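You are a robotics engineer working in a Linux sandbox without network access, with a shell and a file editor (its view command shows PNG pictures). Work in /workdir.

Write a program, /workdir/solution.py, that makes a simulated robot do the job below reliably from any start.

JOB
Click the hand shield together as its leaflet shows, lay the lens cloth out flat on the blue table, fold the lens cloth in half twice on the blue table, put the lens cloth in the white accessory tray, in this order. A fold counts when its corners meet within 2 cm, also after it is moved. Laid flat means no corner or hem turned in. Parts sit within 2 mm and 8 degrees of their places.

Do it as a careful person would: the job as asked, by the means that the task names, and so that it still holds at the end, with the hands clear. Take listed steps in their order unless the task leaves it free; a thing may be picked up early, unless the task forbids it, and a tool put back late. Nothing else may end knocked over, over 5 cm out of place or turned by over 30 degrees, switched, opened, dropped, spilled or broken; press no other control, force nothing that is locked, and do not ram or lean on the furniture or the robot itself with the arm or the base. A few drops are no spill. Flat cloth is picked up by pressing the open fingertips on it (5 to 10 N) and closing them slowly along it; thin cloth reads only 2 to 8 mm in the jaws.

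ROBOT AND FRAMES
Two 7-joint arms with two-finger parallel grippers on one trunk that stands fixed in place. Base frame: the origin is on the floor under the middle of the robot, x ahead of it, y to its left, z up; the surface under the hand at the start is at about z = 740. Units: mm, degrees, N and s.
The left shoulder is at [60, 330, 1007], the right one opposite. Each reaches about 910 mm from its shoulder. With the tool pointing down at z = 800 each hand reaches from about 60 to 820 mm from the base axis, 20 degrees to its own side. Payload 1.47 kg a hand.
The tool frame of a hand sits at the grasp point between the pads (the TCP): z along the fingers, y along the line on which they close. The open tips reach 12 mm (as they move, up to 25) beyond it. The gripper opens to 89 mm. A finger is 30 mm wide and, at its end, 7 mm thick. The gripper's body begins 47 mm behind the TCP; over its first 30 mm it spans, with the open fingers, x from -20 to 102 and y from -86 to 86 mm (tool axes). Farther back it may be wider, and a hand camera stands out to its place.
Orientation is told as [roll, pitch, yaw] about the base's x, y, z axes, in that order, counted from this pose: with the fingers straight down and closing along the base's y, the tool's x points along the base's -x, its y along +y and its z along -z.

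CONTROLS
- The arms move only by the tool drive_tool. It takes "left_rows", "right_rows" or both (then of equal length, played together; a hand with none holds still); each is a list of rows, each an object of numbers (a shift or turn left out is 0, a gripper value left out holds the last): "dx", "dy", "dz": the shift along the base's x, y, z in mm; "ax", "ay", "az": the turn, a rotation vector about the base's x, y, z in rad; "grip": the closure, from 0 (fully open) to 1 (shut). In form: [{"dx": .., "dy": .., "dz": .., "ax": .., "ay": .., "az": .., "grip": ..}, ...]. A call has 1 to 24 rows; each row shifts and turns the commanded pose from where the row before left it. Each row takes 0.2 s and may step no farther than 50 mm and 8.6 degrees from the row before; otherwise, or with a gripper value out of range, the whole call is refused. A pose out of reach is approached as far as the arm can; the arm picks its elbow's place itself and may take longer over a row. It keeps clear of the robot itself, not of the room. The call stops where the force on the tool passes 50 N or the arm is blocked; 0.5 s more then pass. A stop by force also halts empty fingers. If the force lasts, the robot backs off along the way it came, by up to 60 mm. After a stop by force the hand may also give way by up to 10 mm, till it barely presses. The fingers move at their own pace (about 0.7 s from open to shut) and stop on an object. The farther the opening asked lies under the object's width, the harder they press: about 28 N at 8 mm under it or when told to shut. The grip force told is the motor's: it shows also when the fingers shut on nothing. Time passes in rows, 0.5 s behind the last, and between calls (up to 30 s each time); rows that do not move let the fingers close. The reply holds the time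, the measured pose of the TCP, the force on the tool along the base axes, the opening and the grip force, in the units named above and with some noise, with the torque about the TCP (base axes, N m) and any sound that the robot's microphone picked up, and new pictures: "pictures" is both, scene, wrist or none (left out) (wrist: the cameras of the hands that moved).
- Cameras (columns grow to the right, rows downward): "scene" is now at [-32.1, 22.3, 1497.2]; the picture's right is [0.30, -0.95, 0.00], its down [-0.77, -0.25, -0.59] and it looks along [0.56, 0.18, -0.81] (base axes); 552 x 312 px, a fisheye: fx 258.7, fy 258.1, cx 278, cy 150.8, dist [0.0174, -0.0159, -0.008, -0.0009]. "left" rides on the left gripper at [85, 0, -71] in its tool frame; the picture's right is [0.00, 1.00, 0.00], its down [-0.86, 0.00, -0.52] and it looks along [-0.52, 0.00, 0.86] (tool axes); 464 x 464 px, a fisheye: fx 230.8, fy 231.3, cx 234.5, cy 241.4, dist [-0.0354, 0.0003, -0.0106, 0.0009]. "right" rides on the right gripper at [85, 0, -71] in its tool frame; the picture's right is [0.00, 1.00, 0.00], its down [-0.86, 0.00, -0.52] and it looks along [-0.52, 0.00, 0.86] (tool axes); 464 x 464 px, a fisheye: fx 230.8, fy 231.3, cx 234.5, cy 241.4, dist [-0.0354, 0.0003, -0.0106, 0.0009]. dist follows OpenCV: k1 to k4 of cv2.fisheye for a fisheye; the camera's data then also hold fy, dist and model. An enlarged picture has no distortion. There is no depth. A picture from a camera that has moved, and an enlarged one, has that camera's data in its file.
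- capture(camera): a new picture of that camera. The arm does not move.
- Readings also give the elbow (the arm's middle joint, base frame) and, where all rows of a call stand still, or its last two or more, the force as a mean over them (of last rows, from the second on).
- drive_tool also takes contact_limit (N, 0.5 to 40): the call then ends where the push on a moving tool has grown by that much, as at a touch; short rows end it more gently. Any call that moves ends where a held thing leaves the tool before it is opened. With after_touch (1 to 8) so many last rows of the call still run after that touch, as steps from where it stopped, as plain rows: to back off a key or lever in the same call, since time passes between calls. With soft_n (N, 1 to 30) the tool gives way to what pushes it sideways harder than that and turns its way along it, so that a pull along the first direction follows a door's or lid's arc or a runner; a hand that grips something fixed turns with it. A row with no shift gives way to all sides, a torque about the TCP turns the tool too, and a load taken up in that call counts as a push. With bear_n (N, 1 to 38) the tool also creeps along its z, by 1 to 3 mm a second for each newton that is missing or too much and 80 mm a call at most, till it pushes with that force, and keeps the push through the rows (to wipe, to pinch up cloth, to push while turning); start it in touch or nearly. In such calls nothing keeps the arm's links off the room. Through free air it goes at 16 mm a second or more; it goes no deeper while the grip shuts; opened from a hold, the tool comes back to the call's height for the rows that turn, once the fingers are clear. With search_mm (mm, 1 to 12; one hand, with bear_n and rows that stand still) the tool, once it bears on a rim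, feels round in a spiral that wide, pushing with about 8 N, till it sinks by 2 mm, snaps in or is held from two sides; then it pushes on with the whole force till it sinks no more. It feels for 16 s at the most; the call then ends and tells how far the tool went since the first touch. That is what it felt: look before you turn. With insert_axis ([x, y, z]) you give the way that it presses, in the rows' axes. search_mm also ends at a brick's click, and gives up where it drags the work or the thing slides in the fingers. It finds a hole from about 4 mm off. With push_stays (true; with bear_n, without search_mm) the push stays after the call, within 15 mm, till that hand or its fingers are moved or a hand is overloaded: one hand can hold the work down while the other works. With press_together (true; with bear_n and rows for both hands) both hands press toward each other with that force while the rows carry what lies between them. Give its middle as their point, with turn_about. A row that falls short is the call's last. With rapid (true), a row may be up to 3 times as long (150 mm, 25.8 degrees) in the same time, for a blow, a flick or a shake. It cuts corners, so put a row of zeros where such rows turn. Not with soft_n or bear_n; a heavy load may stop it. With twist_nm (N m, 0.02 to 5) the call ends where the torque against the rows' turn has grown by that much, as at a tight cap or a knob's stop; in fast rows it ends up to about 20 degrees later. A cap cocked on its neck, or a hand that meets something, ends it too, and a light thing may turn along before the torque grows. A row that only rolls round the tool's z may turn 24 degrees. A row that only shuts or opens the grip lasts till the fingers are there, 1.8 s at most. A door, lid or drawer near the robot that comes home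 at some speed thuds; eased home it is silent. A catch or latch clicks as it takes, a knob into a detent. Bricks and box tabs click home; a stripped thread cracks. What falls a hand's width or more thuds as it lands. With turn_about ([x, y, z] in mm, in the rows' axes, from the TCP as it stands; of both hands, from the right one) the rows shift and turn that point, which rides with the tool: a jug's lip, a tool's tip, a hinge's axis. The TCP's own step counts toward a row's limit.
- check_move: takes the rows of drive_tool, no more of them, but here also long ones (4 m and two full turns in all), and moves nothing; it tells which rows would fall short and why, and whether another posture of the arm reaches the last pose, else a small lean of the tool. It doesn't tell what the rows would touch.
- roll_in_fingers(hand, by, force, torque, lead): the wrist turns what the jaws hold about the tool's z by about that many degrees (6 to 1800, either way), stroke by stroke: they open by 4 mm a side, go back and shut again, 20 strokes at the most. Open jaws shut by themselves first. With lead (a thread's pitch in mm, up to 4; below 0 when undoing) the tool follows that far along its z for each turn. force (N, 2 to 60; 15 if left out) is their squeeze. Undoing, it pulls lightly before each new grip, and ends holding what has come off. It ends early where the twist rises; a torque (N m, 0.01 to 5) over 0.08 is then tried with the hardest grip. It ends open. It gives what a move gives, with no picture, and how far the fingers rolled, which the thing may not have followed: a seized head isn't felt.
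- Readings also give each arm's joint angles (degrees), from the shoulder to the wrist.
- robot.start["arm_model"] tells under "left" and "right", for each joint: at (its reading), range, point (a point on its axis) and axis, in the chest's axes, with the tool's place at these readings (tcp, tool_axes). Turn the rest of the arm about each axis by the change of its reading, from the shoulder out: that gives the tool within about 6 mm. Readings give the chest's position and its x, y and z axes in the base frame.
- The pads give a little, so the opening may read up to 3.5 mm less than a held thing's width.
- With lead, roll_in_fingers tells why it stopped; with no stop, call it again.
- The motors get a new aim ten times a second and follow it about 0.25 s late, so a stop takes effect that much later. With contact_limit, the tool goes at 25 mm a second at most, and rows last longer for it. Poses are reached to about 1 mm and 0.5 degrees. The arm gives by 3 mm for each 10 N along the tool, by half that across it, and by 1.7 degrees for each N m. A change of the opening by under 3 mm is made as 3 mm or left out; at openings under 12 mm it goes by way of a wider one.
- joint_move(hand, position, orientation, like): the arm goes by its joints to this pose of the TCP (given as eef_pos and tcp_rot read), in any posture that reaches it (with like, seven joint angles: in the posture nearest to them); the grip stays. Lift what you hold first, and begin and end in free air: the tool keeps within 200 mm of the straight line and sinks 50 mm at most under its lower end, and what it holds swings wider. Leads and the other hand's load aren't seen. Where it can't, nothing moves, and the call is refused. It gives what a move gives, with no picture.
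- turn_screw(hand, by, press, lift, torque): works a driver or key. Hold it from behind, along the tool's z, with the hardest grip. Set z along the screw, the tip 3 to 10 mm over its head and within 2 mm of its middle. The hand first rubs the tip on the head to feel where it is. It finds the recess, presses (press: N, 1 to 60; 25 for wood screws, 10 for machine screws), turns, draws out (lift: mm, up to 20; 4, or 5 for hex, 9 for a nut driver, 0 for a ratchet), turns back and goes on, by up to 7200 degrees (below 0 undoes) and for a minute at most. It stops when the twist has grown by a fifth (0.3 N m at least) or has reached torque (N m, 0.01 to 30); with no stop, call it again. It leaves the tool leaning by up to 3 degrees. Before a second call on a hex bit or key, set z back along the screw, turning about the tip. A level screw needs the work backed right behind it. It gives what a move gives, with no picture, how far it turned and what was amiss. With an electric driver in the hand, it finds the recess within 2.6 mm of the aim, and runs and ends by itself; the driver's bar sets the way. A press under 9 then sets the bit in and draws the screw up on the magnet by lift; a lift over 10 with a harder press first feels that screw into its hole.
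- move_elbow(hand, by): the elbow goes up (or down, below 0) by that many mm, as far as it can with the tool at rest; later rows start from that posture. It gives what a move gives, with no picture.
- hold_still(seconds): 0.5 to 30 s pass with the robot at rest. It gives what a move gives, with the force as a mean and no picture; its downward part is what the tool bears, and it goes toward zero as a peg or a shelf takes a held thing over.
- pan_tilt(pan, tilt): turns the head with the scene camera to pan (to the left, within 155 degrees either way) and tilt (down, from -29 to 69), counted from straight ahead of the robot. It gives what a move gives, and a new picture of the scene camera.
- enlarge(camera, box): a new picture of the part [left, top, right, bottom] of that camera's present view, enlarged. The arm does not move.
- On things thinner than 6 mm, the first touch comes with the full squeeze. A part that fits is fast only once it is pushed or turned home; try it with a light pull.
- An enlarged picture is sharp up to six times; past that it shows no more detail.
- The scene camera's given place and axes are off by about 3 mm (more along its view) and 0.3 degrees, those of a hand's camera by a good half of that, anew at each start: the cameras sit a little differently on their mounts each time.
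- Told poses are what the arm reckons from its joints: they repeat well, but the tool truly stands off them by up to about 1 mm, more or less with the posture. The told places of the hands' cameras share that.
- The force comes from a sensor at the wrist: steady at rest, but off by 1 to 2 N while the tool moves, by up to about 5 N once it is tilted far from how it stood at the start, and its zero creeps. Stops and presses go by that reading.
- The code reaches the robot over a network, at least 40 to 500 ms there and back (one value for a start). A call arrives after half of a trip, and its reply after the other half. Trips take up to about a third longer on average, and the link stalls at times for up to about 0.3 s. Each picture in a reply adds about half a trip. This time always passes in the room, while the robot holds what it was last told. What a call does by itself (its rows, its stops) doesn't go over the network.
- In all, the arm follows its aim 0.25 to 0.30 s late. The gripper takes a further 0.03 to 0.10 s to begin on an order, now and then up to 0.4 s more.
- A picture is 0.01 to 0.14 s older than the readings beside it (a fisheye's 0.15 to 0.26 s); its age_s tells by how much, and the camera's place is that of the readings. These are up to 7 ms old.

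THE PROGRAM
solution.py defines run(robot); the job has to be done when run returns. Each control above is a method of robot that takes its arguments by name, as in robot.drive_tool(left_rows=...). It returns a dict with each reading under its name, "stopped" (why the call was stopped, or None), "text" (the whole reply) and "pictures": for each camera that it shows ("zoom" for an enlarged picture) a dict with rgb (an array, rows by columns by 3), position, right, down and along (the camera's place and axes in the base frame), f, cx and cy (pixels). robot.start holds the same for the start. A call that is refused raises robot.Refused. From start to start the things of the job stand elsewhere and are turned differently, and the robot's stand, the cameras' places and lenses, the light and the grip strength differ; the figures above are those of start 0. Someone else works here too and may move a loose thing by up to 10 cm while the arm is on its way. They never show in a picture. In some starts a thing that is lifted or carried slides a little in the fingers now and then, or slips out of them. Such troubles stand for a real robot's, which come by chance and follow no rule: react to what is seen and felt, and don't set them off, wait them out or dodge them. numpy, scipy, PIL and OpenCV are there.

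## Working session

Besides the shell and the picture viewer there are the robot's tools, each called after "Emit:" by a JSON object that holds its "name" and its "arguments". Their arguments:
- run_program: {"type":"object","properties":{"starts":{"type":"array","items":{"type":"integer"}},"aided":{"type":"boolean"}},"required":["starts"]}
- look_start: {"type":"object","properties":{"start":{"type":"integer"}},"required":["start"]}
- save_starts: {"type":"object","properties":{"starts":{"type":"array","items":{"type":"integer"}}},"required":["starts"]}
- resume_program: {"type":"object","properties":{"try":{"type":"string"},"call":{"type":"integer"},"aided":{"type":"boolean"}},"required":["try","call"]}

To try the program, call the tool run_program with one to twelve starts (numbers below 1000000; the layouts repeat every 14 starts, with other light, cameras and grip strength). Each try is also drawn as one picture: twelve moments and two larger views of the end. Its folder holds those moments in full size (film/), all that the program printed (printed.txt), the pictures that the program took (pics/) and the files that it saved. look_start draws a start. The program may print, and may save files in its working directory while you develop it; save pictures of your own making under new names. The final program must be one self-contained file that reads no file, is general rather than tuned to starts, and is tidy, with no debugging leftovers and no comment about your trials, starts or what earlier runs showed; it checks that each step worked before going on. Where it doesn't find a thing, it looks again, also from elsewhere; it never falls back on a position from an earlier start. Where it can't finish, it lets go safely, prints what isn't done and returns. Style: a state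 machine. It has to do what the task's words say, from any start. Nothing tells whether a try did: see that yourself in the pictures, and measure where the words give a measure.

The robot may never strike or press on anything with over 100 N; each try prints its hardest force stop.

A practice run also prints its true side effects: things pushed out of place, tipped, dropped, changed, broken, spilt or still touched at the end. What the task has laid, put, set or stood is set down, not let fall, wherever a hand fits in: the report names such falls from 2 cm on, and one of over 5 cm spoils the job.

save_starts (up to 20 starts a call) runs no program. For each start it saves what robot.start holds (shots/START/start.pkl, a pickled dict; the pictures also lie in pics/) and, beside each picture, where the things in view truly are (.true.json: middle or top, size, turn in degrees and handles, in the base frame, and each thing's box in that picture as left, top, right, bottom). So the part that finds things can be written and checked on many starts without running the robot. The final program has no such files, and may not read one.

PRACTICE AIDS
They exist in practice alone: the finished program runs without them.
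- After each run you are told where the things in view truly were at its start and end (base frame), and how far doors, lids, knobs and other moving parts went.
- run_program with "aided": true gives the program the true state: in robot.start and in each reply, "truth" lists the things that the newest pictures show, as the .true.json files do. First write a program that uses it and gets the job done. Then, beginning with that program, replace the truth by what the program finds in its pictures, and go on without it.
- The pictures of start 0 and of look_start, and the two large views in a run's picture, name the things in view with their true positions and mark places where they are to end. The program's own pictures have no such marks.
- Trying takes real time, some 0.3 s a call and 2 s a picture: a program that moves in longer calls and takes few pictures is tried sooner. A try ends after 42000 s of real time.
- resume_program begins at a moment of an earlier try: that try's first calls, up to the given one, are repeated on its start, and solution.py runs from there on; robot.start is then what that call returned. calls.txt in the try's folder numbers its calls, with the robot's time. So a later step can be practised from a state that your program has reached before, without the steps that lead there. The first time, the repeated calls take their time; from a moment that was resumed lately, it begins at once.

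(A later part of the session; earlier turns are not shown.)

```bash
cd /workdir; cat dev/cloth0.py
```

```text
# ---------------------------------------------------------------- seeing the cloth

SIDE = 300.0


def yellow(rgb):
    r, g, b = shades(rgb)
    return (g - b > 0.16 * g + 4) & (g > 0.7 * r) & (r > 0.95 * g) & ((g - b > 0.36 * g) | (r > 245))


def across(way):
    """A quarter turn to the right."""
    return np.array([way[1], -way[0]])


class Shape:
    """The cloth's outline in a plan."""

    def __init__(self, plan, allowed=True, glare=6.0):
        self.plan = plan
        r, g, b = shades(plan.rgb)
        washed_out = (r - b > -8) & (np.minimum(r, g) > max(205, 0.94 * np.percentile(g, 98))) & (glare > 10)
        sure = biggest(ndimage.binary_opening((yellow(plan.rgb) | washed_out) & plan.seen & allowed, iterations=2))
        pale = (((r - b > 4) & (g > 0.7 * r)) | (np.minimum(r, g) > 248)) & plan.seen & allowed
        self.mask = ndimage.binary_fill_holes(ndimage.binary_dilation(sure, iterations=int(glare / plan.step), mask=pale | sure))
        self.area = self.mask.sum() * plan.step ** 2
        if self.area < 200:
            raise Trouble("the cloth is not in view")
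        contours = cv2.findContours(self.mask.astype(np.uint8), cv2.RETR_EXTERNAL, cv2.CHAIN_APPROX_NONE)[0]
        self.outline = plan.place(max(contours, key=len)[:, 0])
        self.middle = self.centre_of(self.mask)

    def centre_of(self, mask):
        return np.array([self.plan.x[mask].mean(), self.plan.y[mask].mean()])

    def within(self, point, radius):
        return self.mask & (np.hypot(self.plan.x - point[0], self.plan.y - point[1]) < radius)

    def extreme(self, way, near=(0, 0), radius=np.inf):
        """The point of the outline that lies farthest along a way."""
        distance = np.linalg.norm(self.outline - near, axis=1)
        points = self.outline[distance <= max(radius, distance.min() + 10)]
        return points[np.argmax(points @ way)]

    def hem(self, way, point):
        """The point on the hem that faces this way, abreast of a point near it."""
        out, aside = np.array([way, across(way)]) @ (self.outline - point).T
        near = (np.abs(out) < 25) & (np.abs(aside) < 15)
        if not near.any():
            raise Trouble("a hem is not where it should be")
        return point + np.median(out[near]) * way

    def inward(self, tip):
        return unit(self.centre_of(self.within(tip, 45)) - tip)

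    def gap(self, point):
        """How far a point lies outside the cloth."""
        return max(0.0, -cv2.pointPolygonTest(self.outline.astype(np.float32), tuple(map(float, point)), True))

    def rectangle(self):
        """The corners of the rectangle on which the sides lie: near right, near left, far left, far right."""
        slant = wrap(cv2.minAreaRect(self.outline.astype(np.float32))[2], 90)
        for _ in range(3):
            axes = np.array([heading(slant), heading(slant + 90)])
            local = (self.outline - self.middle) @ axes.T
            ends, turns, weights = np.zeros((2, 2)), [], []
            for k, j in np.ndindex(2, 2):
                along, out = local[:, 1 - k], local[:, k]
                side = (np.abs(along) < 0.7 * np.abs(along).max()) & ((2 * j - 1) * out > 0.5 * ((2 * j - 1) * out).max())
                if side.sum() < 10:
                    raise Trouble("the cloth has no four sides")
                ends[k, j] = np.median(out[side])
                turns.append(np.polyfit(along[side], out[side], 1)[0] * (2 * k - 1))
                weights.append(float(side.sum()) ** 2)
            slant += math.degrees(np.average(turns, weights=weights))
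        return np.array([self.middle + [ends[0, i], ends[1, j]] @ axes for i, j in ((0, 0), (0, 1), (1, 1), (1, 0))])

    def misfit(self, corners):
        """How far the cloth stays short of a rectangle's corners and sides, and how far it sticks out of it."""
        sides = [self.gap(a + s * (b - a)) for a, b in zip(corners, np.roll(corners, 1, 0)) for s in np.linspace(0.15, 0.85, 12)]
        out = -min(cv2.pointPolygonTest(corners.astype(np.float32), tuple(map(float, p)), True) for p in self.outline[::3])
        return max(self.gap(corner) for corner in corners), max(sides), out

    def middles(self, corners):
        """The points of the right and the left side that lie halfway between the near and the far hem."""
        axes = np.array([unit(corners[3] - corners[0]), unit(corners[1] - corners[0])])
        ahead, aside = axes @ (self.outline - corners[0]).T
        depth, width, _ = measures(corners)
        points = []
        for inside in (aside, width - aside):
            lane = np.abs(inside - 30) < 15
            half = (np.median(ahead[lane & (ahead < depth / 2)]) + np.median(ahead[lane & (ahead > depth / 2)])) / 2
            points.append(corners[0] + [half, np.median(aside[(np.abs(ahead - half) < 25) & (inside < 40)])] @ axes)
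        return points

    def foothold(self, target, opening, yaw, lean, allowed):
        """The place nearest to the target at which the low edges of both fingertips stand on the cloth."""
        plan = self.plan
        reach = int((opening / 2 + 16) / plan.step)
        grid = np.moveaxis(np.mgrid[-reach:reach + 1, -reach:reach + 1], 0, 2) * plan.step
        ahead, aside = grid @ heading(yaw - 180) * np.sign(lean), grid @ heading(yaw + 90)
        cost = np.where(self.mask & allowed, np.hypot(plan.x - target[0], plan.y - target[1]), np.inf)
        for finger in (aside - opening / 2, -aside - opening / 2):
            sole = ((ahead >= -2) & (ahead <= 6) & (finger >= -2) & (finger <= 7)).astype(np.float32)
            cover = cv2.filter2D(self.mask.astype(np.float32), -1, sole / sole.sum(), borderType=cv2.BORDER_CONSTANT)
            cost += 90 * np.maximum(0.92 - cover, 0)
        cell = np.unravel_index(cost.argmin(), cost.shape)
        if np.isinf(cost[cell]):
            raise Trouble("the fingertips find no room on the cloth")
        return np.array([plan.x[cell], plan.y[cell]])


def measures(corners):
    """A rectangle's depth, width and slant."""
    return length(corners[3] - corners[0]), length(corners[1] - corners[0]), bearing(corners[3] - corners[0])


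class OpenCorner:
    """Where the layers of the folded cloth end at its open corner, from a close view."""

    def __init__(self, shape, outward):
        plan, self.outward = shape.plan, outward
        sigma, millimetre = 0.45 / plan.step, round(1 / plan.step)
        xx, yy, xy = (ndimage.gaussian_filter(plan.rgb.astype(np.float32), (sigma, sigma, 0), order=order)
                      for order in ((2, 0, 0), (0, 2, 0), (1, 1, 0)))
        hems = (np.abs(xx + yy) / 2 + np.hypot((xx - yy) / 2, xy)).sum(2)
        layer = biggest(ndimage.binary_opening(shape.mask & (hems < 2.6 * np.median(hems[shape.mask])), iterations=millimetre))
        if not layer.any():
            raise Trouble("the top layer is not to be made out")
        spots = np.column_stack([plan.x[layer], plan.y[layer]])
        tip = spots[np.argmax(spots @ outward)]
        sides = np.array([heading(bearing(outward) + side) for side in (-45, 45)])
        beyond = ((spots[np.linalg.norm(spots - tip, axis=1) < 30] - tip) @ sides.T).max(0)
        self.curl = max(0.0, beyond.sum() * math.sqrt(0.5) - 4)
        self.top = tip + 2 * outward + (beyond @ sides if self.curl else 0)
        out = shape.outline @ outward
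        peaks = shape.outline[(out == ndimage.maximum_filter1d(out, 6 * millimetre + 1, mode="wrap")) & (out > out.max() - 24)]
        self.lower = [peak for peak in peaks if 5 < length(peak - self.top) < 45]

    @property
    def scatter(self):
        """How far apart the corners lie."""
        corners = [self.top - 2.5 * self.curl * self.outward, *(self.lower or [self.top])]
        return max(length(a - b) for a in corners for b in corners)


# ---------------------------------------------------------------- handling cloth

TIP = 25.0
WRIST_REACH = 622.0


def stance(tip, yaw, lean=0.0, toward=0.0):
    """How a hand stands: the middle of its fingertips, its yaw, and its lean as a vector."""
    return np.r_[tip, yaw, lean * heading(toward)]


def shifted(place, dx=0.0, dy=0.0, dz=0.0):
    return place + [dx, dy, dz, 0, 0, 0]


def axes_at(place):
    return tool(place[3], length(place[4:]), bearing(place[4:]))


def azimuth(arm, point):
    return bearing(np.asarray(point[:2]) - arm.model.shoulder[:2])


def wrist_distance(arm, tip, along):
    flange = tip - 272 * along - arm.model.shoulder
    return length(flange - 76 * unit(flange - along * (flange @ along)))


def pose_at(arm, place):
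    """The tool's position and axes for a stance, leant outward as far as the reach asks for."""
    best = None
    for extra in range(70):
        axes = axes_at(place + np.r_[0, 0, 0, 0, extra * heading(azimuth(arm, place))])
        distance = wrist_distance(arm, place[:3], axes[:, 2])
        if best is None or distance < best[0] - 0.3:
            best = distance, axes
        if distance <= WRIST_REACH:
            break
    return place[:3] - TIP * best[1][:, 2], best[1]


def tip_of(arm):
    return arm.aim + TIP * arm.aim_axes[:, 2]


def stance_from(tip, axes, yaw):
    """The stance with these axes, its yaw told within half a turn of this one."""
    lean, toward = math.degrees(math.acos(min(1, -axes[2, 2]))), bearing(axes[:, 2])
    upright = turn(at(heading(toward - 90), 0), -lean) @ axes[:, 0]
    return stance(tip, yaw + wrap(bearing(upright) + 180 - yaw), lean, toward)


def stance_of(arm, yaw=230.0):
    return stance_from(tip_of(arm), arm.aim_axes, yaw)


def footing(arm, contact, yaw, lean):
    """The stance in which the low edge of the fingertips stands on the contact. A positive lean raises the camera."""
    ways = [(yaw, lean)]
    if lean > 0:  # for more reach, it leans farther and then turns outward
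        swing = np.clip(wrap(azimuth(arm, contact) + 180 - yaw), -15, 15)
        ways += [(yaw, more) for more in range(lean + 1, 49)] + [(yaw + share * swing, 48) for share in np.linspace(0, 1, 16)]
    for yaw, lean in ways:
        place = stance(at(contact, TABLE) + 14 * np.sign(lean) * tool(yaw, lean, yaw - 180)[:, 0], yaw, lean, yaw - 180)
        if wrist_distance(arm, place[:3], axes_at(place)[:, 2]) <= WRIST_REACH - 1:
            break
    return place


def sideways(arm, point, opening=0.0, tilt=0.0):
    """The stance that points in from the hand's own side, one finger over the other, the lower fingertip at the point.

    The tilt raises the camera of the left hand.
    """
    axes = turn([0, 1, 0], -tilt * (arm.side > 0)) @ tool(180, 43 + 2 * arm.side, 180 + 90 * arm.side)
    lower = -np.sign(axes[2, 1]) * axes[:, 1]
    return stance_from(point - opening / 2 * lower + shortening(opening) * axes[:, 2], axes, 180)


def follow(paths, speed=220.0, opening=None, **options):
    """Take each hand through its stances, the hands in step."""
    plan = {arm: [] for arm in paths}
    last = {arm: stance_of(arm, path[0][3]) for arm, path in paths.items()}
    for goals in zip(*paths.values()):
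        legs = {arm: goal - last[arm] for arm, goal in zip(paths, goals)}
        count = max(math.ceil(max(length(leg[:3]) / (0.2 * speed), length(leg[3:]) / 7.8, 1)) for leg in legs.values())
        for share in np.arange(1, count + 1) / count:
            poses = {arm: pose_at(arm, last[arm] + share * leg) for arm, leg in legs.items()}
            parts = max(math.ceil(max(length(position - arm.aim) / 49.5, length(rotvec(axes @ arm.aim_axes.T)) / 0.148, 1))
                        for arm, (position, axes) in poses.items())
            for arm, pose in poses.items():
                plan[arm] += arm.rows(*pose, opening, count=parts)
        last = dict(zip(paths, goals))
    return next(iter(paths)).rig.drive(plan, **options)


def shortening(opening):
    """How far the fingertips draw back as they open."""
    return TIP - np.interp(opening, [0, 28, 51, 63, 75, 88], [24.7, 25.2, 22.9, 20.6, 17.6, 12.6])


def poised(place, opening, height=4.0):
    """The stance that holds the opened fingertips so high over their place."""
    return shifted(place, *(shortening(opening) * axes_at(place)[:, 2] + height * UP))


def press(plan, force):
    """Bear down on the table while the rows play."""
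    next(iter(plan)).rig.drive(plan, bear_n=force, insert_axis=[0, 0, -1])


def press_evenly(arms, force):
    """Bear down with open fingers, and tilt each hand until its two fingertips share the load."""
    unloaded = {arm: (arm.force, arm.torque) for arm in arms}
    press({arm: 3 * [{}] for arm in arms}, force)
    for _ in range(2):
        plan = {}
        for arm, (no_force, no_torque) in unloaded.items():
            load, side = arm.force - no_force, unit(at(arm.axes[:, 1], 0))
            axis = np.cross(UP, side)
            off_centre = ((TABLE - arm.position[2]) * (load @ side) - (arm.torque - no_torque) @ axis) / max(load[2], 4)
            if abs(off_centre) > 3:
                plan[arm] = arm.rows(axes=turn(axis, np.clip(-off_centre / (0.9 * arm.opening), -1, 1)) @ arm.aim_axes) + 3 * [{}]
        if plan:
            press({arm: plan.get(arm, []) for arm in arms}, force)


def reaches(arm, point):
    """Whether the hand can stand on a point of the table."""
    place = footing(arm, point, 180 + azimuth(arm, point), 47)
    return wrist_distance(arm, place[:3], axes_at(place)[:, 2]) <= WRIST_REACH + 3


def has_cloth(arm):
    return 0.25 < arm.opening < 20 and arm.reading("grasp_force") > 1


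def settle(places, opening):
    """Bring the opened fingertips down to just over their places."""
    follow({arm: [poised(place, opening, 28), poised(place, opening)] for arm, place in places.items()}, opening=opening)


def shut(arms):
    arms[0].rig.drive({arm: [{"grip": 1.0}, {}] for arm in arms})


def pinch(places, opening):
    """Press the open fingertips on the cloth, close them along it and lift a little: the hands that have got too little."""
    arms = list(places)
    settle(places, opening)
    press_evenly(arms, 8)
    with suppress(Slip):
        shut(arms)
        arms[0].rig.drive({arm: arm.rows(arm.aim + 12 * UP, count=2) for arm in arms})
    for arm in arms:
        arm.sync()
    return [arm for arm in arms if arm.opening < 1.2]


def rub(arm, place, shift, spin, firmly=False):
    """Press on the cloth with open fingers, and move what they stand on."""
    force = 8 if firmly else 3
    follow({arm: [shifted(place, dz=60)]}, opening=76)
    settle({arm: place}, 76)
    if firmly:
        press_evenly([arm], force)
    else:
        press({arm: 3 * [{}]}, force)
    with suppress(Slip):
        press({arm: arm.rows(arm.aim + at(shift, 0), turn(UP, spin) @ arm.aim_axes, speed=min(20 + length(shift), 90)) + [{}]}, force)
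        arm.move(arm.aim + 15 * UP)
    arm.move(arm.aim + 30 * UP)


def let_go(arms, opening=26.0):
    """Open a little, draw the fingers off along themselves and rise."""
    arms[0].rig.drive({arm: arm.rows(opening=opening) + [{}] + arm.rows(arm.aim - 30 * arm.aim_axes[:, 2], speed=80)
                       + arm.rows(arm.aim + 40 * UP) for arm in arms})


def slip_off(arms):
    """Open a little, draw the fingers out to their own sides and rise."""
    arms[0].rig.drive({arm: arm.rows(arm.aim + 6 * UP, opening=18) + [{}] + arm.rows(arm.aim + [0, 40 * arm.side, 14], speed=80)
                       + arm.rows(arm.aim + 70 * UP) for arm in arms})


def look_over(arm, point, height):
    """Hold the hand's camera high over a point."""
    for lean in (6, 12, 20, 28, 36):
        axes = tool(180, lean, 0)
        position = at(point, TABLE + height) - axes @ CAMERA_IN_TOOL + [0.7 * height * math.tan(math.radians(8 - lean)), 0, 0]
        if wrist_distance(arm, position + TIP * axes[:, 2], axes[:, 2]) <= WRIST_REACH:
            break
    arm.travel(position, axes)
    return arm.look()
```

```bash
cd /workdir; head -c 28000 dev/cloth.py
```

```text
# ---------------------------------------------------------------- the lens cloth

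JUT = -35.0  # where the strip's near end lies when it is taken by its faces
BITE = 17.0  # how far the fingertips then reach in from its sides


class Cloth:
    """Spreading the lens cloth, folding it and drawing it into the tray."""

    def __init__(self, rig, zone, tray):
        self.rig, self.zone, self.tray, self.left, self.right = rig, zone, tray, rig.left, rig.right
        self.outward = azimuth(self.right, zone(60, 60))
        self.shape, self.corners, self.slack, self.strip_length = None, None, 0, SIDE

    # ---- looking

    def clear_right(self):
        """Take the right hand out of the picture and out of the left arm's way."""
        now, zone = stance_of(self.right), self.zone
        if now[1] > zone(0, -200)[1] or now[2] < TABLE + 200:
            follow({self.right: [shifted(now, dy=-25, dz=max(0, TABLE + 115 - now[2])), stance(zone(10, -150, 150), now[3], 15, 90)]})
            self.right.travel(*pose_at(self.right, stance(zone(10, -230, 250), 225)))

    def survey(self):
        """Find the cloth's outline from high up, and the rectangle that it fills, if there is one."""
        for u, v in ((170, 195), (130, 420), (120, 60)):
            plan = Plan(look_over(self.left, self.zone(u, v), 350), self.zone(u, v), 235, TABLE + 2)
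            with suppress(Trouble):
                self.shape = Shape(plan, (plan.y > self.zone(0, -25)[1]) & (plan.x > self.zone(-25, 0)[0]))
                if self.shape.area > 5000:
                    break
        else:
            raise Trouble("the cloth is not in sight")
        self.corners = None
        with suppress(Trouble):
            corners = self.shape.rectangle()
            if abs(self.shape.area / np.prod(measures(corners)[:2]) - 1) < 0.13:
                self.corners = corners

    def see(self, arm, point, half):
        """The cloth round a point, as this hand's camera shows it from nearby."""
        arm.drive(STILL[:1])
        close = half < 80
        plan = Plan(arm.look(square(point, half, TABLE) if close else None), point, half + 10, TABLE + 2, 0.5 if close else 1.0)
        free = (plan.y > self.zone(0, 3)[1]) & (plan.x > self.zone(-12, 0)[0]) & (self.tray.distance(np.dstack([plan.x, plan.y])) > 0)
        return Shape(plan, free if close else plan.y > self.zone(0, 3)[1], 20 if close else 6)

    def open_corner(self, in_tray):
        """Look closely at the corner of the folded cloth where its own four corners meet."""
        floor, (near, far) = TABLE + 3 * in_tray, self.corners[[1, 3]]
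        outward, axes = (unit(far - near), tool(180)) if in_tray else (unit(near - far), tool(270))
        tip = self.shape.extreme(outward)
        self.left.travel(at(tip + 70 * outward, floor + 150) - axes @ CAMERA_IN_TOOL, axes, 0)
        centre = tip - 20 * outward
        plan = Plan(self.left.look(square(centre, 34, floor)), centre, 34, floor + 3, 0.3)
        return OpenCorner(Shape(plan, glare=0.5 if in_tray else 20), outward)

    def fills(self, depths, widths, slack):
        """Whether the cloth fills a rectangle with sides in these ranges."""
        if self.corners is None:
            return False
        depth, width, _ = measures(self.corners)
        return depths[0] <= depth <= depths[1] and widths[0] <= width <= widths[1] and np.less(self.shape.misfit(self.corners), slack).all()

    @property
    def overhangs(self):
        return self.shape.outline[:, 0].min() < self.zone(-3, 0)[0]

    @property
    def spread_out(self):
        return self.shape.area > 0.5 * SIDE ** 2 and self.fills((170, 320), (215, 320), 50)

    @property
    def flat(self):
        slack = self.slack
        return self.fills((293 - slack, 305), (288 - slack, 303), (9 + slack, 7 + slack / 2, 7 + slack / 2)) and not self.overhangs

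    @property
    def halved(self):
        return self.fills((265 if self.overhangs else 286, 310), (138, 158), (20, 12, 16))

    @property
    def strip_end(self):
        """The strip's near corners, right and left. They are told from the far ones, since they may hang over the front edge."""
        return self.corners[[3, 2]] - self.strip_length * heading(measures(self.corners)[2])

    @property
    def juts_out(self):
        return np.abs(self.strip_end[:, 0] - self.zone(JUT, 0)[0]).max() < 7

    def quartered(self, in_tray=False):
        """Whether the cloth fills a square of half its side, and its four corners are seen to meet."""
        sides = (132, 158) if in_tray else (136, 161)
        return self.fills(sides, sides, (16, 10, 12)) and self.open_corner(in_tray).scatter < 14

    @property
    def side_turned_in(self):
        return not self.fills((225, 320), (280, 308), (30, 20, 20))

    @property
    def placed(self):
        """Whether the spread cloth lies where both hands can work on it."""
        corners = self.corners
        grasp = (corners[0] + corners[3]) / 2 + [0, 14] if self.flat else corners[0] + 16
        return (not self.overhangs and reaches(self.right, grasp) and abs(measures(corners)[2]) < 18
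                and (corners > self.zone(0, 12)).all() and (corners < self.zone(350, 385)).all())

    @property
    def stowed(self):
        pic = self.tray.find()
        self.shape = Shape(Plan(pic, self.tray.pose.origin, 200, TABLE + 8), glare=2)
        self.corners = self.shape.rectangle()
        return self.tray.distance(self.shape.outline).max() < 0 and self.quartered(in_tray=True)

    # ---- holding

    @property
    def span(self):
        return length(tip_of(self.left) - tip_of(self.right))

    def check_hold(self, arms):
        if not all(map(has_cloth, arms)):
            raise Slip("the cloth has slipped from the fingers")

    def both(self, pairs, speed=220.0, opening=None):
        """Take the right and the left hand through pairs of stances."""
        follow({self.right: [pair[0] for pair in pairs], self.left: [pair[1] for pair in pairs]}, speed, opening)

    def lifted(self, by):
        return [shifted(stance_of(arm), dz=by) for arm in (self.right, self.left)]

    def foothold(self, arm, shape, target, opening, yaw, lean):
        """The stance for a pinch near a target, with the fingers clear of the front edge, the board and the tray."""
        places = np.dstack([shape.plan.x, shape.plan.y])
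        soles = np.array([places + side * (opening / 2 + 8) * heading(yaw + 90) for side in (-1, 0, 1)])
        soles = np.concatenate([soles, soles + 30 * np.sign(lean) * heading(yaw - 180)])
        rim = self.tray.distance(soles)
        room = (soles[:3, ..., 0].min(0) > self.zone(4, 0)[0]) & (soles[..., 1].min(0) > self.zone(0, 11)[1])
        room &= (rim.min(0) > 10) | (rim.max(0) < -14)
        return footing(arm, shape.foothold(target, opening, yaw, lean, room), yaw, lean)

    def take_corners(self, goals):
        """Pinch corners after a closer look. Goals tell for each hand the corner, the way into the cloth, its yaw and its lean."""
        for opening in (41, 48, 56):
            follow({arm: [shifted(footing(arm, tip + 25 * inward, yaw, lean), dz=95)] for arm, (tip, inward, yaw, lean) in goals.items()},
                   opening=opening)
            places = {}
            for arm, (tip, inward, yaw, lean) in goals.items():
                shape = self.see(arm, tip + 15 * inward, 60)
                tip = shape.extreme(-inward, tip, 40)
                places[arm], goals[arm] = self.foothold(arm, shape, tip, opening, yaw, lean), (tip, shape.inward(tip), yaw, lean)
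                if length(places[arm][:2] - tip_of(self.left if arm is self.right else self.right)[:2]) < 100:
                    raise Trouble("the corner lies too close to the other hand")
            goals = {arm: goals[arm] for arm in pinch(places, opening)}
            if not goals:
                return
        raise Trouble("the fingers have not caught the corner")

    def corner(self, way):
        """The outline's corner toward a bearing, and the way into the cloth from there."""
        tip = self.shape.extreme(heading(way))
        return tip, self.shape.inward(tip)

    def set_down(self):
        """Bring what the hands hold over the table, let go of it and take the right hand away."""
        held = {arm: stance_of(arm) for arm in self.rig.arms if has_cloth(arm)}
        if self.left not in held and self.span < 220:
            follow({self.left: [shifted(stance_of(self.left), dy=220 - self.span, dz=20)]}, 120)
        if held:
            ahead = max(0, self.zone(270, 0)[0] - max(place[0] for place in held.values()))
            follow({arm: [shifted(place, dz=max(0, TABLE + 50 - place[2])), shifted(place, ahead, dz=TABLE + 48 - place[2])]
                    for arm, place in held.items()}, 170)
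        low = [arm for arm in self.rig.arms if tip_of(arm)[2] < TABLE + 80]
        if low:
            let_go(low, 45)
        self.clear_right()

    # ---- spreading

    def pair(self, u, v, height, span, lean, yaws=(0, 180)):
        """The stances of the two hands with a hem between them along the front edge."""
        lean = min(lean, np.interp(self.zone.origin[0], [325, 365], [45, 27]))  # close to the trunk, it keeps the arms apart
        return (stance(self.zone(u, v, height), 180 + self.outward + yaws[0], lean, self.outward),
                stance(self.zone(u, v + span, height), yaws[1]))

    def stretch(self):
        """Move the left hand away from the right until the hem between them is taut."""
        left = self.left
        self.check_hold(self.rig.arms)
        taut = left.move(left.aim + [0, max(262 - self.span, 1), 0], speed=60, contact_limit=3.0)["stopped"]
        return self.span - (6 if taut else 0)

    def comb(self, taut=True, yaws=(0, 180), far=290):
        """Hang the cloth beyond the front edge and draw it over that edge, which opens what is turned in."""
        span = np.clip(self.span - 8, 175, 255 if taut else 320)
        self.both([self.pair(20, 55, 290, span, 42, yaws), self.pair(-48, 55, 285, span, 45, yaws)])
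        span = self.stretch() if taut else span
        self.both([self.pair(*step, span, lean, yaws) for *step, lean in ((-48, 50, 100, 42), (0, 45, 58, 30), (far, 40, 48, 25))], 170)
        self.check_hold(self.rig.arms)
        return span

    def loose_end(self, other, toward):
        """The stance for a pinch at the cloth's outermost end, at the one across from it, or at the one toward a bearing."""
        shape, zone = self.shape, self.zone
        out = shape.outline - shape.middle
        reach = np.linalg.norm(out, axis=1) - np.maximum(shape.outline[:, 0] - zone(275, 0)[0], 0)
        if other:
            reach[out @ out[reach.argmax()] > 0] = 0
        tip = shape.outline[reach.argmax()] if toward is None else shape.extreme(heading(toward))
        if toward is not None or shape.area > 0.57 * SIDE ** 2:  # held at a corner, it would hang with two corners together
            tip = shape.extreme(across(unit(shape.middle - tip)), tip, 85)
        places = [self.foothold(self.left, shape, tip, 42, yaw, lean) for yaw in range(120, 300, 30) for lean in (8, -8)]
        return min(places, key=lambda place: length(place[:2] - tip) + max(0, place[0] + 105 * heading(place[3] - 180)[0] - zone(370, 0)[0]))

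    def trail(self, other, toward):
        """Lift the cloth by a loose end and draw it over the front edge, so that a corner comes last."""
        left, zone, place = self.left, self.zone, self.loose_end(other, toward)
        follow({left: [shifted(place, dz=110)]}, opening=42)
        if pinch({left: place}, 42):
            raise Trouble("the fingers have not caught the cloth")
        follow({left: [shifted(place, dz=220)] + [stance(zone(*step), 180) for step in (
            (0, 70, 400), (-60, 30, 380), (-60, 25, 140), (0, 25, 60), (195, 90, 60))]})
        self.check_hold([left])

    def take_tail(self):
        """Draw the trailing cloth on until its last corner lies on the table, and take that with the right hand."""
        left, right, zone = self.left, self.right, self.zone
        follow({right: [stance(zone(*step), 180 + self.outward, 35, self.outward) for step in ((-10, -100, 150), (0, 15, 115))]}, opening=45)
        for _ in range(7):
            shape = self.see(right, zone(80, 95), 120)
            tip = shape.outline[np.argmax(np.linalg.norm(shape.outline - tip_of(left)[:2], axis=1))]
            short = shape.outline[:, 0].min() < zone(14, 0)[0]
            if not short and tip[1] > zone(0, 30)[1]:
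                break
            step = at(28 * heading(25 if short else 70), 36 if short else 0)
            follow({left: [shifted(stance_of(left), *step)]}, 120)
        self.check_hold([left])
        distance, height = length(tip - tip_of(left)[:2]), tip_of(left)[2] - TABLE
        if distance < 145 or distance + 0.75 * height < 235 or not reaches(right, tip + 18 * shape.inward(tip)):
            raise Trouble("no corner trails within reach")
        self.take_corners({right: (tip, shape.inward(tip), 180 + self.outward, 25)})
        if right.opening > 2.65:
            raise Trouble("more than one corner trails")

    def take_next_corner(self):
        """Comb the cloth out, and change the left hand over to the corner that then trails."""
        self.both([self.lifted(50)])
        self.comb(taut=False)
        let_go([self.left], 45)
        self.survey()
        tip, inward = self.corner(-165)
        distance = length(tip - tip_of(self.right)[:2])
        if distance < 135:
            raise Trouble("the cloth is still doubled")
        if distance < 195:
            follow({self.right: [shifted(stance_of(self.right), dy=-10, dz=85)]})
        self.take_corners({self.left: (tip, inward, 180 + np.clip(bearing(inward), -60 if distance > 195 else 0, 45), 12)})
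        follow({self.left: [shifted(stance_of(self.left), dy=max(0, 200 - distance), dz=30)]})

    def spread(self):
        """Comb the cloth out from two neighbouring corners and leave it on the table."""
        self.both([self.lifted(50)])
        self.comb()
        self.set_down()

    def lay_back(self, dab):
        """Lift the cloth by its near corners, lay it toward the robot and let them hang over the front edge.

        With dab, the far hem is first laid down the other way round, which opens it where it is turned under.
        """
        slant, yaws = measures(self.corners)[2], (0, 135)
        self.take_corners({self.right: (*self.corner(slant - 135), 180 + self.outward, 20), self.left: (*self.corner(slant + 135), 135, 12)})
        span = self.span - 4
        self.both([self.lifted(40)])
        self.both([self.pair(150, 48, 220, span, 25, yaws), self.pair(235, 48, 315, span, 25, yaws)])
        span = self.stretch()
        if dab:
            self.both([self.pair(*step, span, 25, yaws) for step in ((90, 48, 310), (140, 48, 270), (250, 48, 140))], 150)
            self.rig.drive({self.left: STILL * 4})
        self.both([self.pair(275, 48, 315, span, 25, yaws)])
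        self.both([self.pair(*step, span, lean, yaws) for *step, lean in ((220, 48, 280, 25), (0, 52, 58, 33), (-48, 52, 14, 38))], 150)
        self.rig.drive({arm: arm.rows(opening=45) + STILL[:1] + arm.rows(arm.aim + [-8, 0, 90]) for arm in self.rig.arms})
        self.clear_right()

    def turn_round(self):
        """Lift the cloth by its right side and comb it out from there, which turns it by a quarter."""
        slant = measures(self.corners)[2]
        self.take_corners({self.right: (*self.corner(slant - 135), 170 + self.outward, 20), self.left: (*self.corner(slant - 45), 135, 12)})
        span = self.span - 12
        right = stance(self.zone(30, 50, 250), 190 + self.outward, 40, self.outward)
        self.both([self.lifted(120), (right, stance(right[:3] + at(span * heading(45), 0), 180))])
        self.comb(yaws=(15, 225), far=285)
        self.set_down()

    def slide(self):
        """Slide the spread cloth to the middle of the zone, drawing it on the line that also turns it straight."""
        depth, width, slant = measures(self.corners)
        axes, centre = np.array([heading(slant), heading(slant + 90)]), self.corners.mean(0)
        hidden = max(0, SIDE - 6 - depth) if self.overhangs else 0
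        shift = self.zone(22 + depth / 2 + hidden, 36 + width / 2) - centre
        moment = -math.radians(slant) * (0.38 * SIDE) ** 2
        if length(shift) < abs(moment) / 190:
            shift = abs(moment) / 190 * unit(shift + [10, 0])
        line = centre + np.clip(moment / length(shift), -95, 95) * across(unit(shift)) + np.arange(200.0)[:, None] * unit(shift)
        beyond = np.maximum(np.abs((line - centre) @ axes.T) - [depth / 2 - 28, width / 2 - 50], 0).sum(1)
        contact = line[np.flatnonzero(beyond <= beyond.min())[-1]]
        contact = np.maximum(contact, self.zone(22, 60))
        rub(self.left, stance(at(contact, TABLE), 180 + slant), shift + math.radians(slant) * across(contact - centre), -slant)

    # ---- folding

    def crease(self, grip, u, v, height, way=90.0, pitch=90.0, roll=0.0):
        """The stances of the two hands that hold a crease from this point of the zone along a bearing."""
        span, pitches = grip
        return [stance_from(at(self.zone(u, v) + far * heading(way), TABLE + height + 14 * math.sin(math.radians(abs(lean)))),
                            turn(at(heading(way), 0), roll) @ tool(way + 180, lean, way), way + 180)
                for far, lean in ((0, min(pitch, pitches[0])), (span, pitches[1]))]

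    def fold_once(self):
        """Lift the cloth by both ends of its middle line, draw the halves over the front edge and swing them round to the board."""
        right, left = self.right, self.left
        a, b = self.shape.middles(self.corners)
        line, way = unit(b - a), bearing(b - a)
        places = {right: footing(right, a + 14 * line, way + 180, 30), left: footing(left, b - 8 * line, way + 180, -12)}
        follow({arm: [shifted(place, dz=110)] for arm, place in places.items()})
        if pinch(places, 40):
            raise Trouble("the fingers have not caught the cloth")
        held = self.lifted(0)
        grip = length(held[1][:2] - held[0][:2]) - 2, [place[4:] @ line for place in held]
        self.both([self.lifted(135), self.crease(grip, 60, 95, 160), self.crease(grip, -48, 95, 155)], 140)
        self.check_hold(self.rig.arms)
        self.both([self.crease(grip, -48, 95, 85), self.crease(grip, 15, 95, 68)], 110)
        self.both([self.crease(grip, *step) for step in (
            (55, 95, 45, 84), (70, 95, 28, 70), (72, 95, 20, 55, 40), (68, 90, 16, 42, 36, 10),
            (66, 83, 14, 30, 30, 18), (66, 70, 12, 17, 20, 22), (56, 60, 11, 10, 15, 22), (44, 48, 10, 7, 12, 22))], 130)
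        let_go(self.rig.arms)
        self.clear_right()

    def shift_strip(self):
        """Rub the strip straight and toward the robot, until its near end juts out over the front edge."""
        slant, end = measures(self.corners)[2], self.strip_end.mean(0)
        shift = self.zone(JUT, 0)[0] - end[0]
        contact = end + (39 if shift < 0 else 190) * heading(slant)
        sweep = 0 if shift < 0 else 150 * math.radians(slant)
        rub(self.left, footing(self.left, contact, 180 + slant, 12), np.array([shift + 4 * np.sign(shift), -sweep]), -slant, firmly=True)

    def take_strip(self):
        """Take the jutting end by its faces, with a hand at each side. Tells whether each hand has got two layers."""
        arms = self.right, self.left
        hems = [self.shape.hem(heading(90 * arm.side), np.array([self.zone(10, 0)[0], end[1]]))[1] for arm, end in zip(arms, self.strip_end)]

        def jaws(u, inside, height, opening=64.0):
            return [sideways(arm, [self.zone(u + arm.side, 0)[0], hem - inside * arm.side, TABLE + height * (0.9 + 0.1 * arm.side)], opening, 22)
                    for arm, hem in zip(arms, hems)]

        self.both([jaws(-36, -22, 110), jaws(-34, -18, 15)], opening=64)
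        self.both([jaws(-28, -14, -40)], 120)
        self.both([jaws(-28, BITE, -40)], 60)
        plan = {arm: [] for arm in arms}
        for u, height, opening in ((-29.5, -32, 54), (-31, -25, 44), (-32, -17, 34), (-30.5, -10, 24), (-28, -2, 14)):
            for arm, place in zip(arms, jaws(u, BITE, height, opening)):
                plan[arm] += arm.rows(*pose_at(arm, place), opening, count=1)
        self.rig.drive({arm: rows + [{}] for arm, rows in plan.items()})
        shut(arms)
        return all(1.2 < arm.opening < 6 for arm in arms)

    def lower_corner(self, arm):
        """Where the hems of the strip's lower half meet on this hand's side, as it is seen from the hand."""
        back, out = heading(180), heading(90 * arm.side)
        guess = np.array([self.zone(30, 0)[0], tip_of(arm)[1] + BITE * arm.side])
        shape = self.see(arm, guess - 15 * (back + out), 65)
        tip = shape.extreme(back + out, guess, 50)
        return np.array([shape.hem(back, tip - 35 * out)[0], shape.hem(out, tip - 32 * back)[1]])

    def fold_again(self):
        """Draw the strip's far half over the front edge onto the table, and lay the near half back on it, corner on corner."""
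        arms = self.right, self.left
        grasps = np.array([tip_of(arm)[:2] for arm in arms])
        lines = np.array([self.zone(0, 62), self.zone(0, 62 + grasps[1, 1] - grasps[0, 1])])

        def jaws(points, u, height, tilt=0.0):
            return [sideways(arm, at(point + [u, 0], TABLE + height), 0, tilt) for arm, point in zip(arms, points)]

        self.both([jaws(grasps, 3, 40, 15), jaws(lines, 10, 170), jaws(lines, 10, 275), jaws(lines, -55, 280)], 200)
        self.both([jaws(lines, *step) for step in ((-55, 130), (10, 95), (200, 95), (155, 112), (100, 95))], 150)
        self.check_hold(arms)
        corners = np.array([self.lower_corner(arm) for arm in arms])
        goals = np.column_stack([corners[:, 0] + grasps[:, 0] - self.strip_end[:, 0] - 5, lines[:, 1] + corners[1, 1] - BITE - lines[1, 1]])
        if goals[0, 0] > self.zone(60, 0)[0] or goals[0, 1] < self.zone(0, 45)[1]:
            raise Trouble("the lower half lies too close to the board")
        self.both([jaws(goals, 18, 45, 10), jaws(goals, 0, 14, 10)], 100)
        slip_off(arms)
        self.clear_right()

    def stow(self):
        """Draw the folded cloth by its closed corner, which ties all layers, round to the tray and in along its diagonal."""
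        left, zone, tray = self.left, self.zone, self.tray.pose
        way = bearing(self.corners[3] - self.corners[1])
        place = footing(left, self.corners[3] - 27 * heading(way), way + 180, -6)
        left.travel(*pose_at(left, shifted(place, dz=90)))
        if pinch({left: place}, 46):
            raise Trouble("the fingers have not caught the cloth")
        entry = heading(tray.yaw + 135)
        start, end = place[:2], tray.origin[:2] + 58 * entry
        knots = np.array([start, start + 95 * heading(way + 50), zone(305, 150), zone(305, 290), end - 250 * entry, end])
        points = interpolate.BSpline([0, 0, 0, 0, 0.35, 0.6, 1, 1, 1, 1], knots, 3)(np.linspace(0, 1, 33))
        path = []
        for before, point in zip(points, points[1:]):
            way += math.degrees(length(point - before) / 121 * math.sin(math.radians(bearing(point - before) - way)))
            height = np.interp(length(point - end), [0, 110, 190, 260, 330], [18, 36, 50, 50, 24])
            path.append(stance(at(point, TABLE + height), way + 180, 6, way + 180))
        follow({left: path}, 160)
        self.check_hold([left])
        press({left: [{}, {}, {"grip": grip_for(50)}, {}]}, 3)
        left.move(left.aim + 80 * UP)
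```

```bash
cd /workdir; cat dev/top.py; cat dev/e34.py; cat dev/tray.py
```

```text
# ---------------------------------------------------------------- the job

SHIELD_STATES = "PREPARE SURVEY_BOARD FIND_PART STAND_GRIP_UP PICK_PART LINE_UP SEAT_PART CHECK_PART CLEAR_HANDS".split()
CLOTH_STATES = "JUDGE_CLOTH SPREAD_CLOTH LAY_BACK TURN_CLOTH SLIDE_CLOTH FOLD_ONCE SHIFT_STRIP TAKE_STRIP FOLD_AGAIN STOW_CLOTH FREE_CLOTH".split()
State = Enum("State", SHIELD_STATES + ["MAKE_ROOM"] + CLOTH_STATES + ["RETURN_TRAY", "WITHDRAW", "DONE"])
CLOTH_STEPS = ("lay the lens cloth out flat", "fold it in half", "fold it in half again", "put it in the tray")
PATIENCE = 5000.0


class Job:
    """The state machine. Each state is the method of its name, which gives the next state or raises a Trouble."""

    def __init__(self, robot):
        self.rig = Rig(robot)
        self.shield = self.tray = self.cloth = None
        self.troubles = Counter()
        self.tries = self.rounds = self.slides = self.cloth_steps = 0
        self.passes, self.loose_corners = [], None

    def run(self):
        state = State.PREPARE
        while state is not State.DONE:
            try:
                state = getattr(self, state.name.lower())()
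            except (Trouble, self.rig.robot.Refused) as trouble:
                print(f"{state.name}: {trouble}")
                self.troubles[state] += 1
                state = self.recover(state)
        undone = self.undone()
        print("Not done: " + "; ".join(undone) if undone else "The job is done.")

    def recover(self, state):
        """The state that follows a trouble."""
        if state.name in SHIELD_STATES:
            if self.troubles.total() > 30:
                return State.WITHDRAW
            if state is State.PREPARE:
                return state
            again = state in (State.LINE_UP, State.SEAT_PART) and self.shield.holding and not self.rig.snapped
            return State.LINE_UP if again and self.tries < 3 else State.CLEAR_HANDS
        if state.name in CLOTH_STATES:
            lost = max(self.troubles[State.JUDGE_CLOTH], self.troubles[State.FREE_CLOTH]) > 5
            return State.RETURN_TRAY if lost else State.FREE_CLOTH
        if self.troubles[state] < 3:
            return state
        return {State.MAKE_ROOM: State.RETURN_TRAY, State.RETURN_TRAY: State.WITHDRAW, State.WITHDRAW: State.DONE}[state]

    def undone(self):
        steps = [f"put in the {part.model.name}" for part in (self.shield.todo if self.shield else PARTS)]
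        steps += CLOTH_STEPS[self.cloth_steps:]
        if self.tray and self.tray.home and not self.tray.stands_at(self.tray.home):
            steps.append("put the tray back")
        return steps

    # ---- the hand shield

    def prepare(self):
        for arm in self.rig.arms:
            calibrate(arm)
        self.shield = Shield(self.rig)
        self.shield.helper.park()
        return State.SURVEY_BOARD

    def survey_board(self):
        if self.troubles.total() >= 22:
            return State.WITHDRAW
        self.shield.survey()
        self.shield.check()
        return self.next_part()

    def next_part(self):
        return State.FIND_PART if self.shield.todo else State.MAKE_ROOM

    def find_part(self):
        self.shield.find()
        return State.STAND_GRIP_UP if self.shield.part.model is GRIP and self.shield.found.tilt > 45 else State.PICK_PART

    def stand_grip_up(self):
        self.shield.stand_up()
        return State.SURVEY_BOARD

    def pick_part(self):
        self.tries = 0
        return State.SEAT_PART if self.shield.pick() else State.LINE_UP

    def line_up(self):
        tries, self.tries = self.tries, 3
        if not self.shield.size_up():
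            raise Trouble("the part has slid in the fingers")
        self.shield.line_up()
        self.tries = tries + 1
        self.shield.enter()
        return State.SEAT_PART

    def seat_part(self):
        self.shield.seat()
        return State.CHECK_PART

    def check_part(self):
        if not self.shield.check():
            raise Trouble("the part does not sit in its place")
        return self.next_part()

    def clear_hands(self):
        shield = self.shield
        for arm in (shield.arm, shield.helper):
            if arm.loaded and not self.rig.snapped and not (arm is shield.arm and shield.helper.loaded):
                shield.put_back(arm)
            elif arm.position[2] < 1000:
                shield.let_go(arm)
            if arm is shield.helper or shield.helper.loaded:
                arm.park()
        return State.SURVEY_BOARD

    # ---- the lens cloth

    def make_room(self):
        rig = self.rig
        rig.right.park()
        if self.cloth is None:
            zone = Zone(rig.left, self.shield.outline)
            self.tray = Tray(rig, zone)
            self.cloth = Cloth(rig, zone, self.tray)
        self.tray.slide_to(self.tray.aside)
        return State.JUDGE_CLOTH

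    def judge_cloth(self):
        """Look at the cloth and choose what brings it nearer to lying flat."""
        cloth, self.cloth_steps = self.cloth, 0
        if self.rig.last["t"] > PATIENCE:
            return State.RETURN_TRAY
        cloth.survey()
        cloth.slack = min(len(self.passes), 4)
        self.troubles[State.JUDGE_CLOTH] = self.troubles[State.FREE_CLOTH] = 0
        if cloth.spread_out and not cloth.placed and self.slides < 4:
            return State.SLIDE_CLOTH
        self.slides = 0
        if cloth.flat:
            self.cloth_steps = 1
            return State.FOLD_ONCE
        if not cloth.spread_out or len(self.passes) >= 6:
            return State.SPREAD_CLOTH
        laid = [State.LAY_BACK] * (1 if cloth.side_turned_in else 2)
        return State.TURN_CLOTH if self.passes[-len(laid):] == laid else State.LAY_BACK

    def spread_cloth(self):
        toward, self.loose_corners = self.loose_corners, None
        self.rounds, self.passes = self.rounds + 1, []
        self.cloth.trail(self.rounds % 2 == 0, toward)
        self.cloth.take_tail()
        self.cloth.take_next_corner()
        self.cloth.spread()
        return State.JUDGE_CLOTH

    def lay_back(self):
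        self.passes.append(State.LAY_BACK)
        self.cloth.lay_back(dab=self.passes[-2:] == 2 * [State.LAY_BACK])
        return State.JUDGE_CLOTH

    def turn_cloth(self):
        self.passes.append(State.TURN_CLOTH)
        self.cloth.turn_round()
        return State.JUDGE_CLOTH

    def slide_cloth(self):
        self.slides += 1
        self.cloth.slide()
        return State.JUDGE_CLOTH

    def fold_once(self):
        cloth, self.passes, self.tries = self.cloth, [], 0
        cloth.fold_once()
        self.loose_corners = 135
        cloth.survey()
        if not cloth.halved:
            raise Trouble("the halves do not lie on each other")
        cloth.strip_length = max(measures(cloth.corners)[0], SIDE - 3)
        self.cloth_steps = 2
        return State.SHIFT_STRIP

    def judge_strip(self):
        """Look at the cloth that is folded once, and choose what comes next."""
        self.tries += 1
        self.cloth.survey()
        if not self.cloth.halved or self.tries > 7:
            raise Trouble("the strip is not fit for the second fold")
        return State.TAKE_STRIP if self.cloth.juts_out else State.SHIFT_STRIP

    def shift_strip(self):
        self.cloth.shift_strip()
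        return self.judge_strip()

    def take_strip(self):
        if self.cloth.take_strip():
            return State.FOLD_AGAIN
        slip_off(self.rig.arms)
        self.cloth.clear_right()
        return self.judge_strip()

    def fold_again(self):
        self.cloth.fold_again()
        self.tray.slide_to(self.tray.aside)
        self.cloth.survey()
        if not self.cloth.quartered():
            raise Trouble("the quarters do not lie on each other")
        self.cloth_steps = 3
        return State.STOW_CLOTH

    def stow_cloth(self):
        self.cloth.stow()
        self.loose_corners = -45
        if not self.cloth.stowed:
            raise Trouble("the cloth does not lie folded in the tray")
        self.cloth_steps = 4
        return State.RETURN_TRAY

    def free_cloth(self):
        self.cloth.set_down()
        return State.JUDGE_CLOTH

    def return_tray(self):
        if self.tray and self.tray.home:
            self.tray.slide_to(self.tray.home)
        return State.WITHDRAW

    def withdraw(self):
        for arm in self.rig.arms:
            if arm.position[2] < TABLE + 120:
                arm.drive(arm.rows(opening=min(arm.opening + 12, 88)) + arm.rows(arm.aim + 90 * UP))
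            arm.park()
        return State.DONE


def run(robot):
    Job(robot).run()
def rel(lab, tag, *more):
    lab.rig.drive({lab.rig.left: STILL[:1]})
    k = true_k(lab.rig)[lab.ids] - np.r_[lab.cloth.zone.origin, 740]; d = (k - k[1])[:, :2] @ np.array([heading(lab.way), heading(lab.way + 90)]).T
    print('%-8s t%.0f Tf %s  Tn,Ln,Lf %s z %s all %.0f top %.0f w %.1f/%.0f' % (tag, lab.rig.last['t'], k[1, :2].round(), d[[0, 2, 3]].round().ravel(), k[[0, 2, 3, 1], 2].round(), max(length(a - b) for a in k for b in k),
          truth(lab.rig.last, 'lens cloth')['top_z'] - 740, lab.rig.left.opening, lab.rig.left.reading('grasp_force')), *more)
def shot(lab, p, half=40):
    lab.rig.left.look(np.r_[square(p[:2], half, TABLE), square(p[:2], 20, TABLE + 40)])
def loop_pinch(lab, inside=28, opening=38, still_inner=True, aside=0, force=8, lean=0, shots=True):
    c, L = lab.cloth, lab.rig.left; k = c.corners; way = lab.way = bearing(k[3] - k[0]); U = heading(way)
    edge = c.shape.hem(U, k[2:].mean(0) + aside * heading(way + 90)); centre = edge + (opening / 2 - inside) * U
    place = stance(at(centre, TABLE), way + 90)
    rel(lab, 'start'); L.travel(*pose_at(L, shifted(place, dz=90)), opening); settle({L: shifted(place, dz=12)}, opening)
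    if shots: shot(lab, centre)
    press_evenly([L], force); rel(lab, 'down', L.force)
    if shots: shot(lab, centre)
    with suppress(Slip):
        if still_inner:
            widths = np.linspace(opening, 10, 5); step = (widths[0] - widths[1]) / 2
            rows = [L.rows(L.aim - at(step * U, 0), opening=w)[0] for w in widths[:-1]] + L.rows(L.aim - at(3 * U, 0), opening=10)
            press({L: rows + [{}]}, force); rel(lab, 'swept', L.force)
            if shots: shot(lab, centre)
        shut([L]); rel(lab, 'shut'); L.move(L.aim + 15 * UP)
    L.sync(); rel(lab, 'up')
    if shots: shot(lab, centre)
def haul(lab, high=72, shots=True):
    c, L = lab.cloth, lab.rig.left; tray = c.tray.pose; way = lab.way
    entry = heading(tray.yaw + 90); start, end = tip_of(L)[:2], tray.origin[:2] + 58 * entry
    knots = np.array([start, start + 70 * heading(way + 50), end - 250 * entry, end])
    points = interpolate.BSpline([0, 0, 0, 0, 1, 1, 1, 1], knots, 3)(np.linspace(0, 1, 25)); path = []
    for before, point in zip(points, points[1:]):
        way += math.degrees(length(point - before) / 85 * math.sin(math.radians(bearing(point - before) - way)))
        height = np.interp(length(point - end), [0, 100, 140, 230, 320], [18, 50, high, high, 24])
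        path.append(stance(at(point, TABLE + height), way + 90))
    follow({L: path[:14]}, 160); lab.way = path[13][3] - 90; rel(lab, 'half')
    if shots: lab.rig.capture('scene')
    follow({L: path[14:]}, 160); lab.way = way; rel(lab, 'there')
    press({L: [{}, {}, {"grip": grip_for(40)}, {}]}, 3); L.move(L.aim + 80 * UP); rel(lab, 'free')
    c.tray.find()
def tidy_test(lab, moves):
    c, L = lab.cloth, lab.rig.left; U, V = heading(lab.way), heading(lab.way + 90)
    for force, du, dv in moves:
        k = true_k(lab.rig)[lab.ids][0, :2]; inward = unit(U - V); place = stance(at(k + 36 * inward, TABLE + 4), 180 + wrap(bearing(inward), 180))
        follow({L: [shifted(place, dz=60)]}, opening=26); settle({L: shifted(place, dz=8)}, 26); press({L: 3 * [{}]}, force)
        with suppress(Slip):
            press({L: L.rows(L.aim + at(du * U + dv * V, 0), speed=25) + [{}]}, force); L.move(L.aim + 15 * UP)
        L.move(L.aim + 40 * UP); rel(lab, 'rub', force, du, dv)
def run(robot):
    lab = Lab(robot, '044_start148', [1, 0, 2, 3]); c = lab.cloth; c.survey()
    loop_pinch(lab); haul(lab); tidy_test(lab, [(3, -8, 0), (3, 0, 8), (8, 8, -8)])
# ---------------------------------------------------------------- the tray and the free part of the table

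def unblue(rgb):
    r, _, b = shades(rgb)
    return np.minimum(r - b, 0)


def blue(rgb):
    r, g, b = shades(rgb)
    return (b > 1.25 * r + 4) & (b > g)


def white(rgb):
    high, low = shades(rgb).max(0), shades(rgb).min(0)
    return (high - low < 0.2 * high) & (high > 90)


TRAY = Model("white tray", unblue, [slab(220, 220, 0, 30)])


class Zone:
    """The free part of the table: u counts from a finger's width inside its front edge, v from the left edge of the board."""

    def __init__(self, arm, shell):
        guess = shell.mean(0)[:2] + [-234, 114]
        for offset in ((140, 170), (110, 110), (150, 240)):
            plan = Plan(look_over(arm, guess + offset, 350), guess + [130, 120], 250, TABLE, 2.0)
            free = biggest(ndimage.binary_opening((blue(plan.rgb) | yellow(plan.rgb)) & plan.seen, iterations=2))
            if free.sum() * plan.step ** 2 > 70000:
                front = np.median(plan.x[free.argmax(0), 0][free.sum(0) > 100])
                beside = free.any(1) & (np.abs(plan.x[:, 0] - front - 200) < 140)
                edge_y = np.percentile(plan.y[0, free.argmax(1)][beside], 60)
                self.origin = np.array([front + 7, max(edge_y - 2, shell[:, 1].max() + 5)])
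                if length(self.origin - guess) < 130:
                    return
        raise Trouble("the free part of the table is not in sight")

    def __call__(self, u, v, height=None):
        return self.origin + [u, v] if height is None else at(self.origin + [u, v], TABLE + height)


class Tray:
    """The tray stands close to the cloth, so it is slid aside by its rim while the cloth is spread."""

    def __init__(self, rig, zone):
        self.arm, self.zone = rig.left, zone
        self.home = self.pose = None
        self.aside = level(zone(130, 512), TABLE, 0)

    def find(self):
        """Measure where the tray stands, and give the picture."""
        guess = self.zone(190, 440) if self.pose is None else self.pose.origin[:2]
        for offset in ((0, -40), (-40, 40), (20, -130)):
            pic = look_over(self.arm, guess + offset, 330)
            plan = Plan(pic, self.zone(230, 450), (228, 260), TABLE + 22, 2.0)
            off_leaflet = (plan.x < self.zone(375, 0)[0]) | (plan.y > self.zone(0, 330)[1])
            mask = biggest(ndimage.binary_opening(white(plan.rgb) & plan.seen & off_leaflet))
            if hull(mask).sum() * plan.step ** 2 > 30000:
                corners = oblong(plan, mask)
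                rough = level(corners.mean(0), TABLE, wrap(bearing(corners[1] - corners[0]), 90))
                pose, share = TRAY.fit(pic, rough, reaches=(14, 8, 6))
                if share > 0.6:
                    self.pose = pose
                    return pic
        raise Trouble("the tray is not in sight")

    def stands_at(self, goal):
        return length(self.pose.origin - goal.origin) < 12 and abs(wrap(self.pose.yaw - goal.yaw, 90)) < 7

    def slide_to(self, goal):
        """Take the tray by its right rim and slide it until it is seen to stand at the goal."""
        arm = self.arm
        for _ in range(4):
            self.find()
            if self.stands_at(goal):
                self.home = self.home or self.pose
                return
            grasp, release = (Pose(pose([0, -107.5, 38]), tool(pose.yaw + 180)) for pose in (self.pose, goal))
            arm.travel(grasp.origin + 90 * UP, grasp.axes, 36)
            arm.move(grasp.origin + 32 * UP)
            if not arm.feel(grasp.origin, 6.0):
                arm.move(opening=0)
            if 1.5 < arm.opening < 15:
                self.home = self.home or self.pose
                arm.move(release.origin, release.axes, speed=120)
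                self.pose = goal
            arm.drive(arm.rows(opening=30) + arm.rows(arm.aim + 85 * UP))
        raise Trouble("the tray does not slide to its place")

    def distance(self, points):
        """How far points lie outside the tray's rim, or inside it if below zero."""
        return np.abs((points - self.pose.origin[:2]) @ self.pose.axes[:2, :2]).max(-1) - TRAY.size[0] / 2
```

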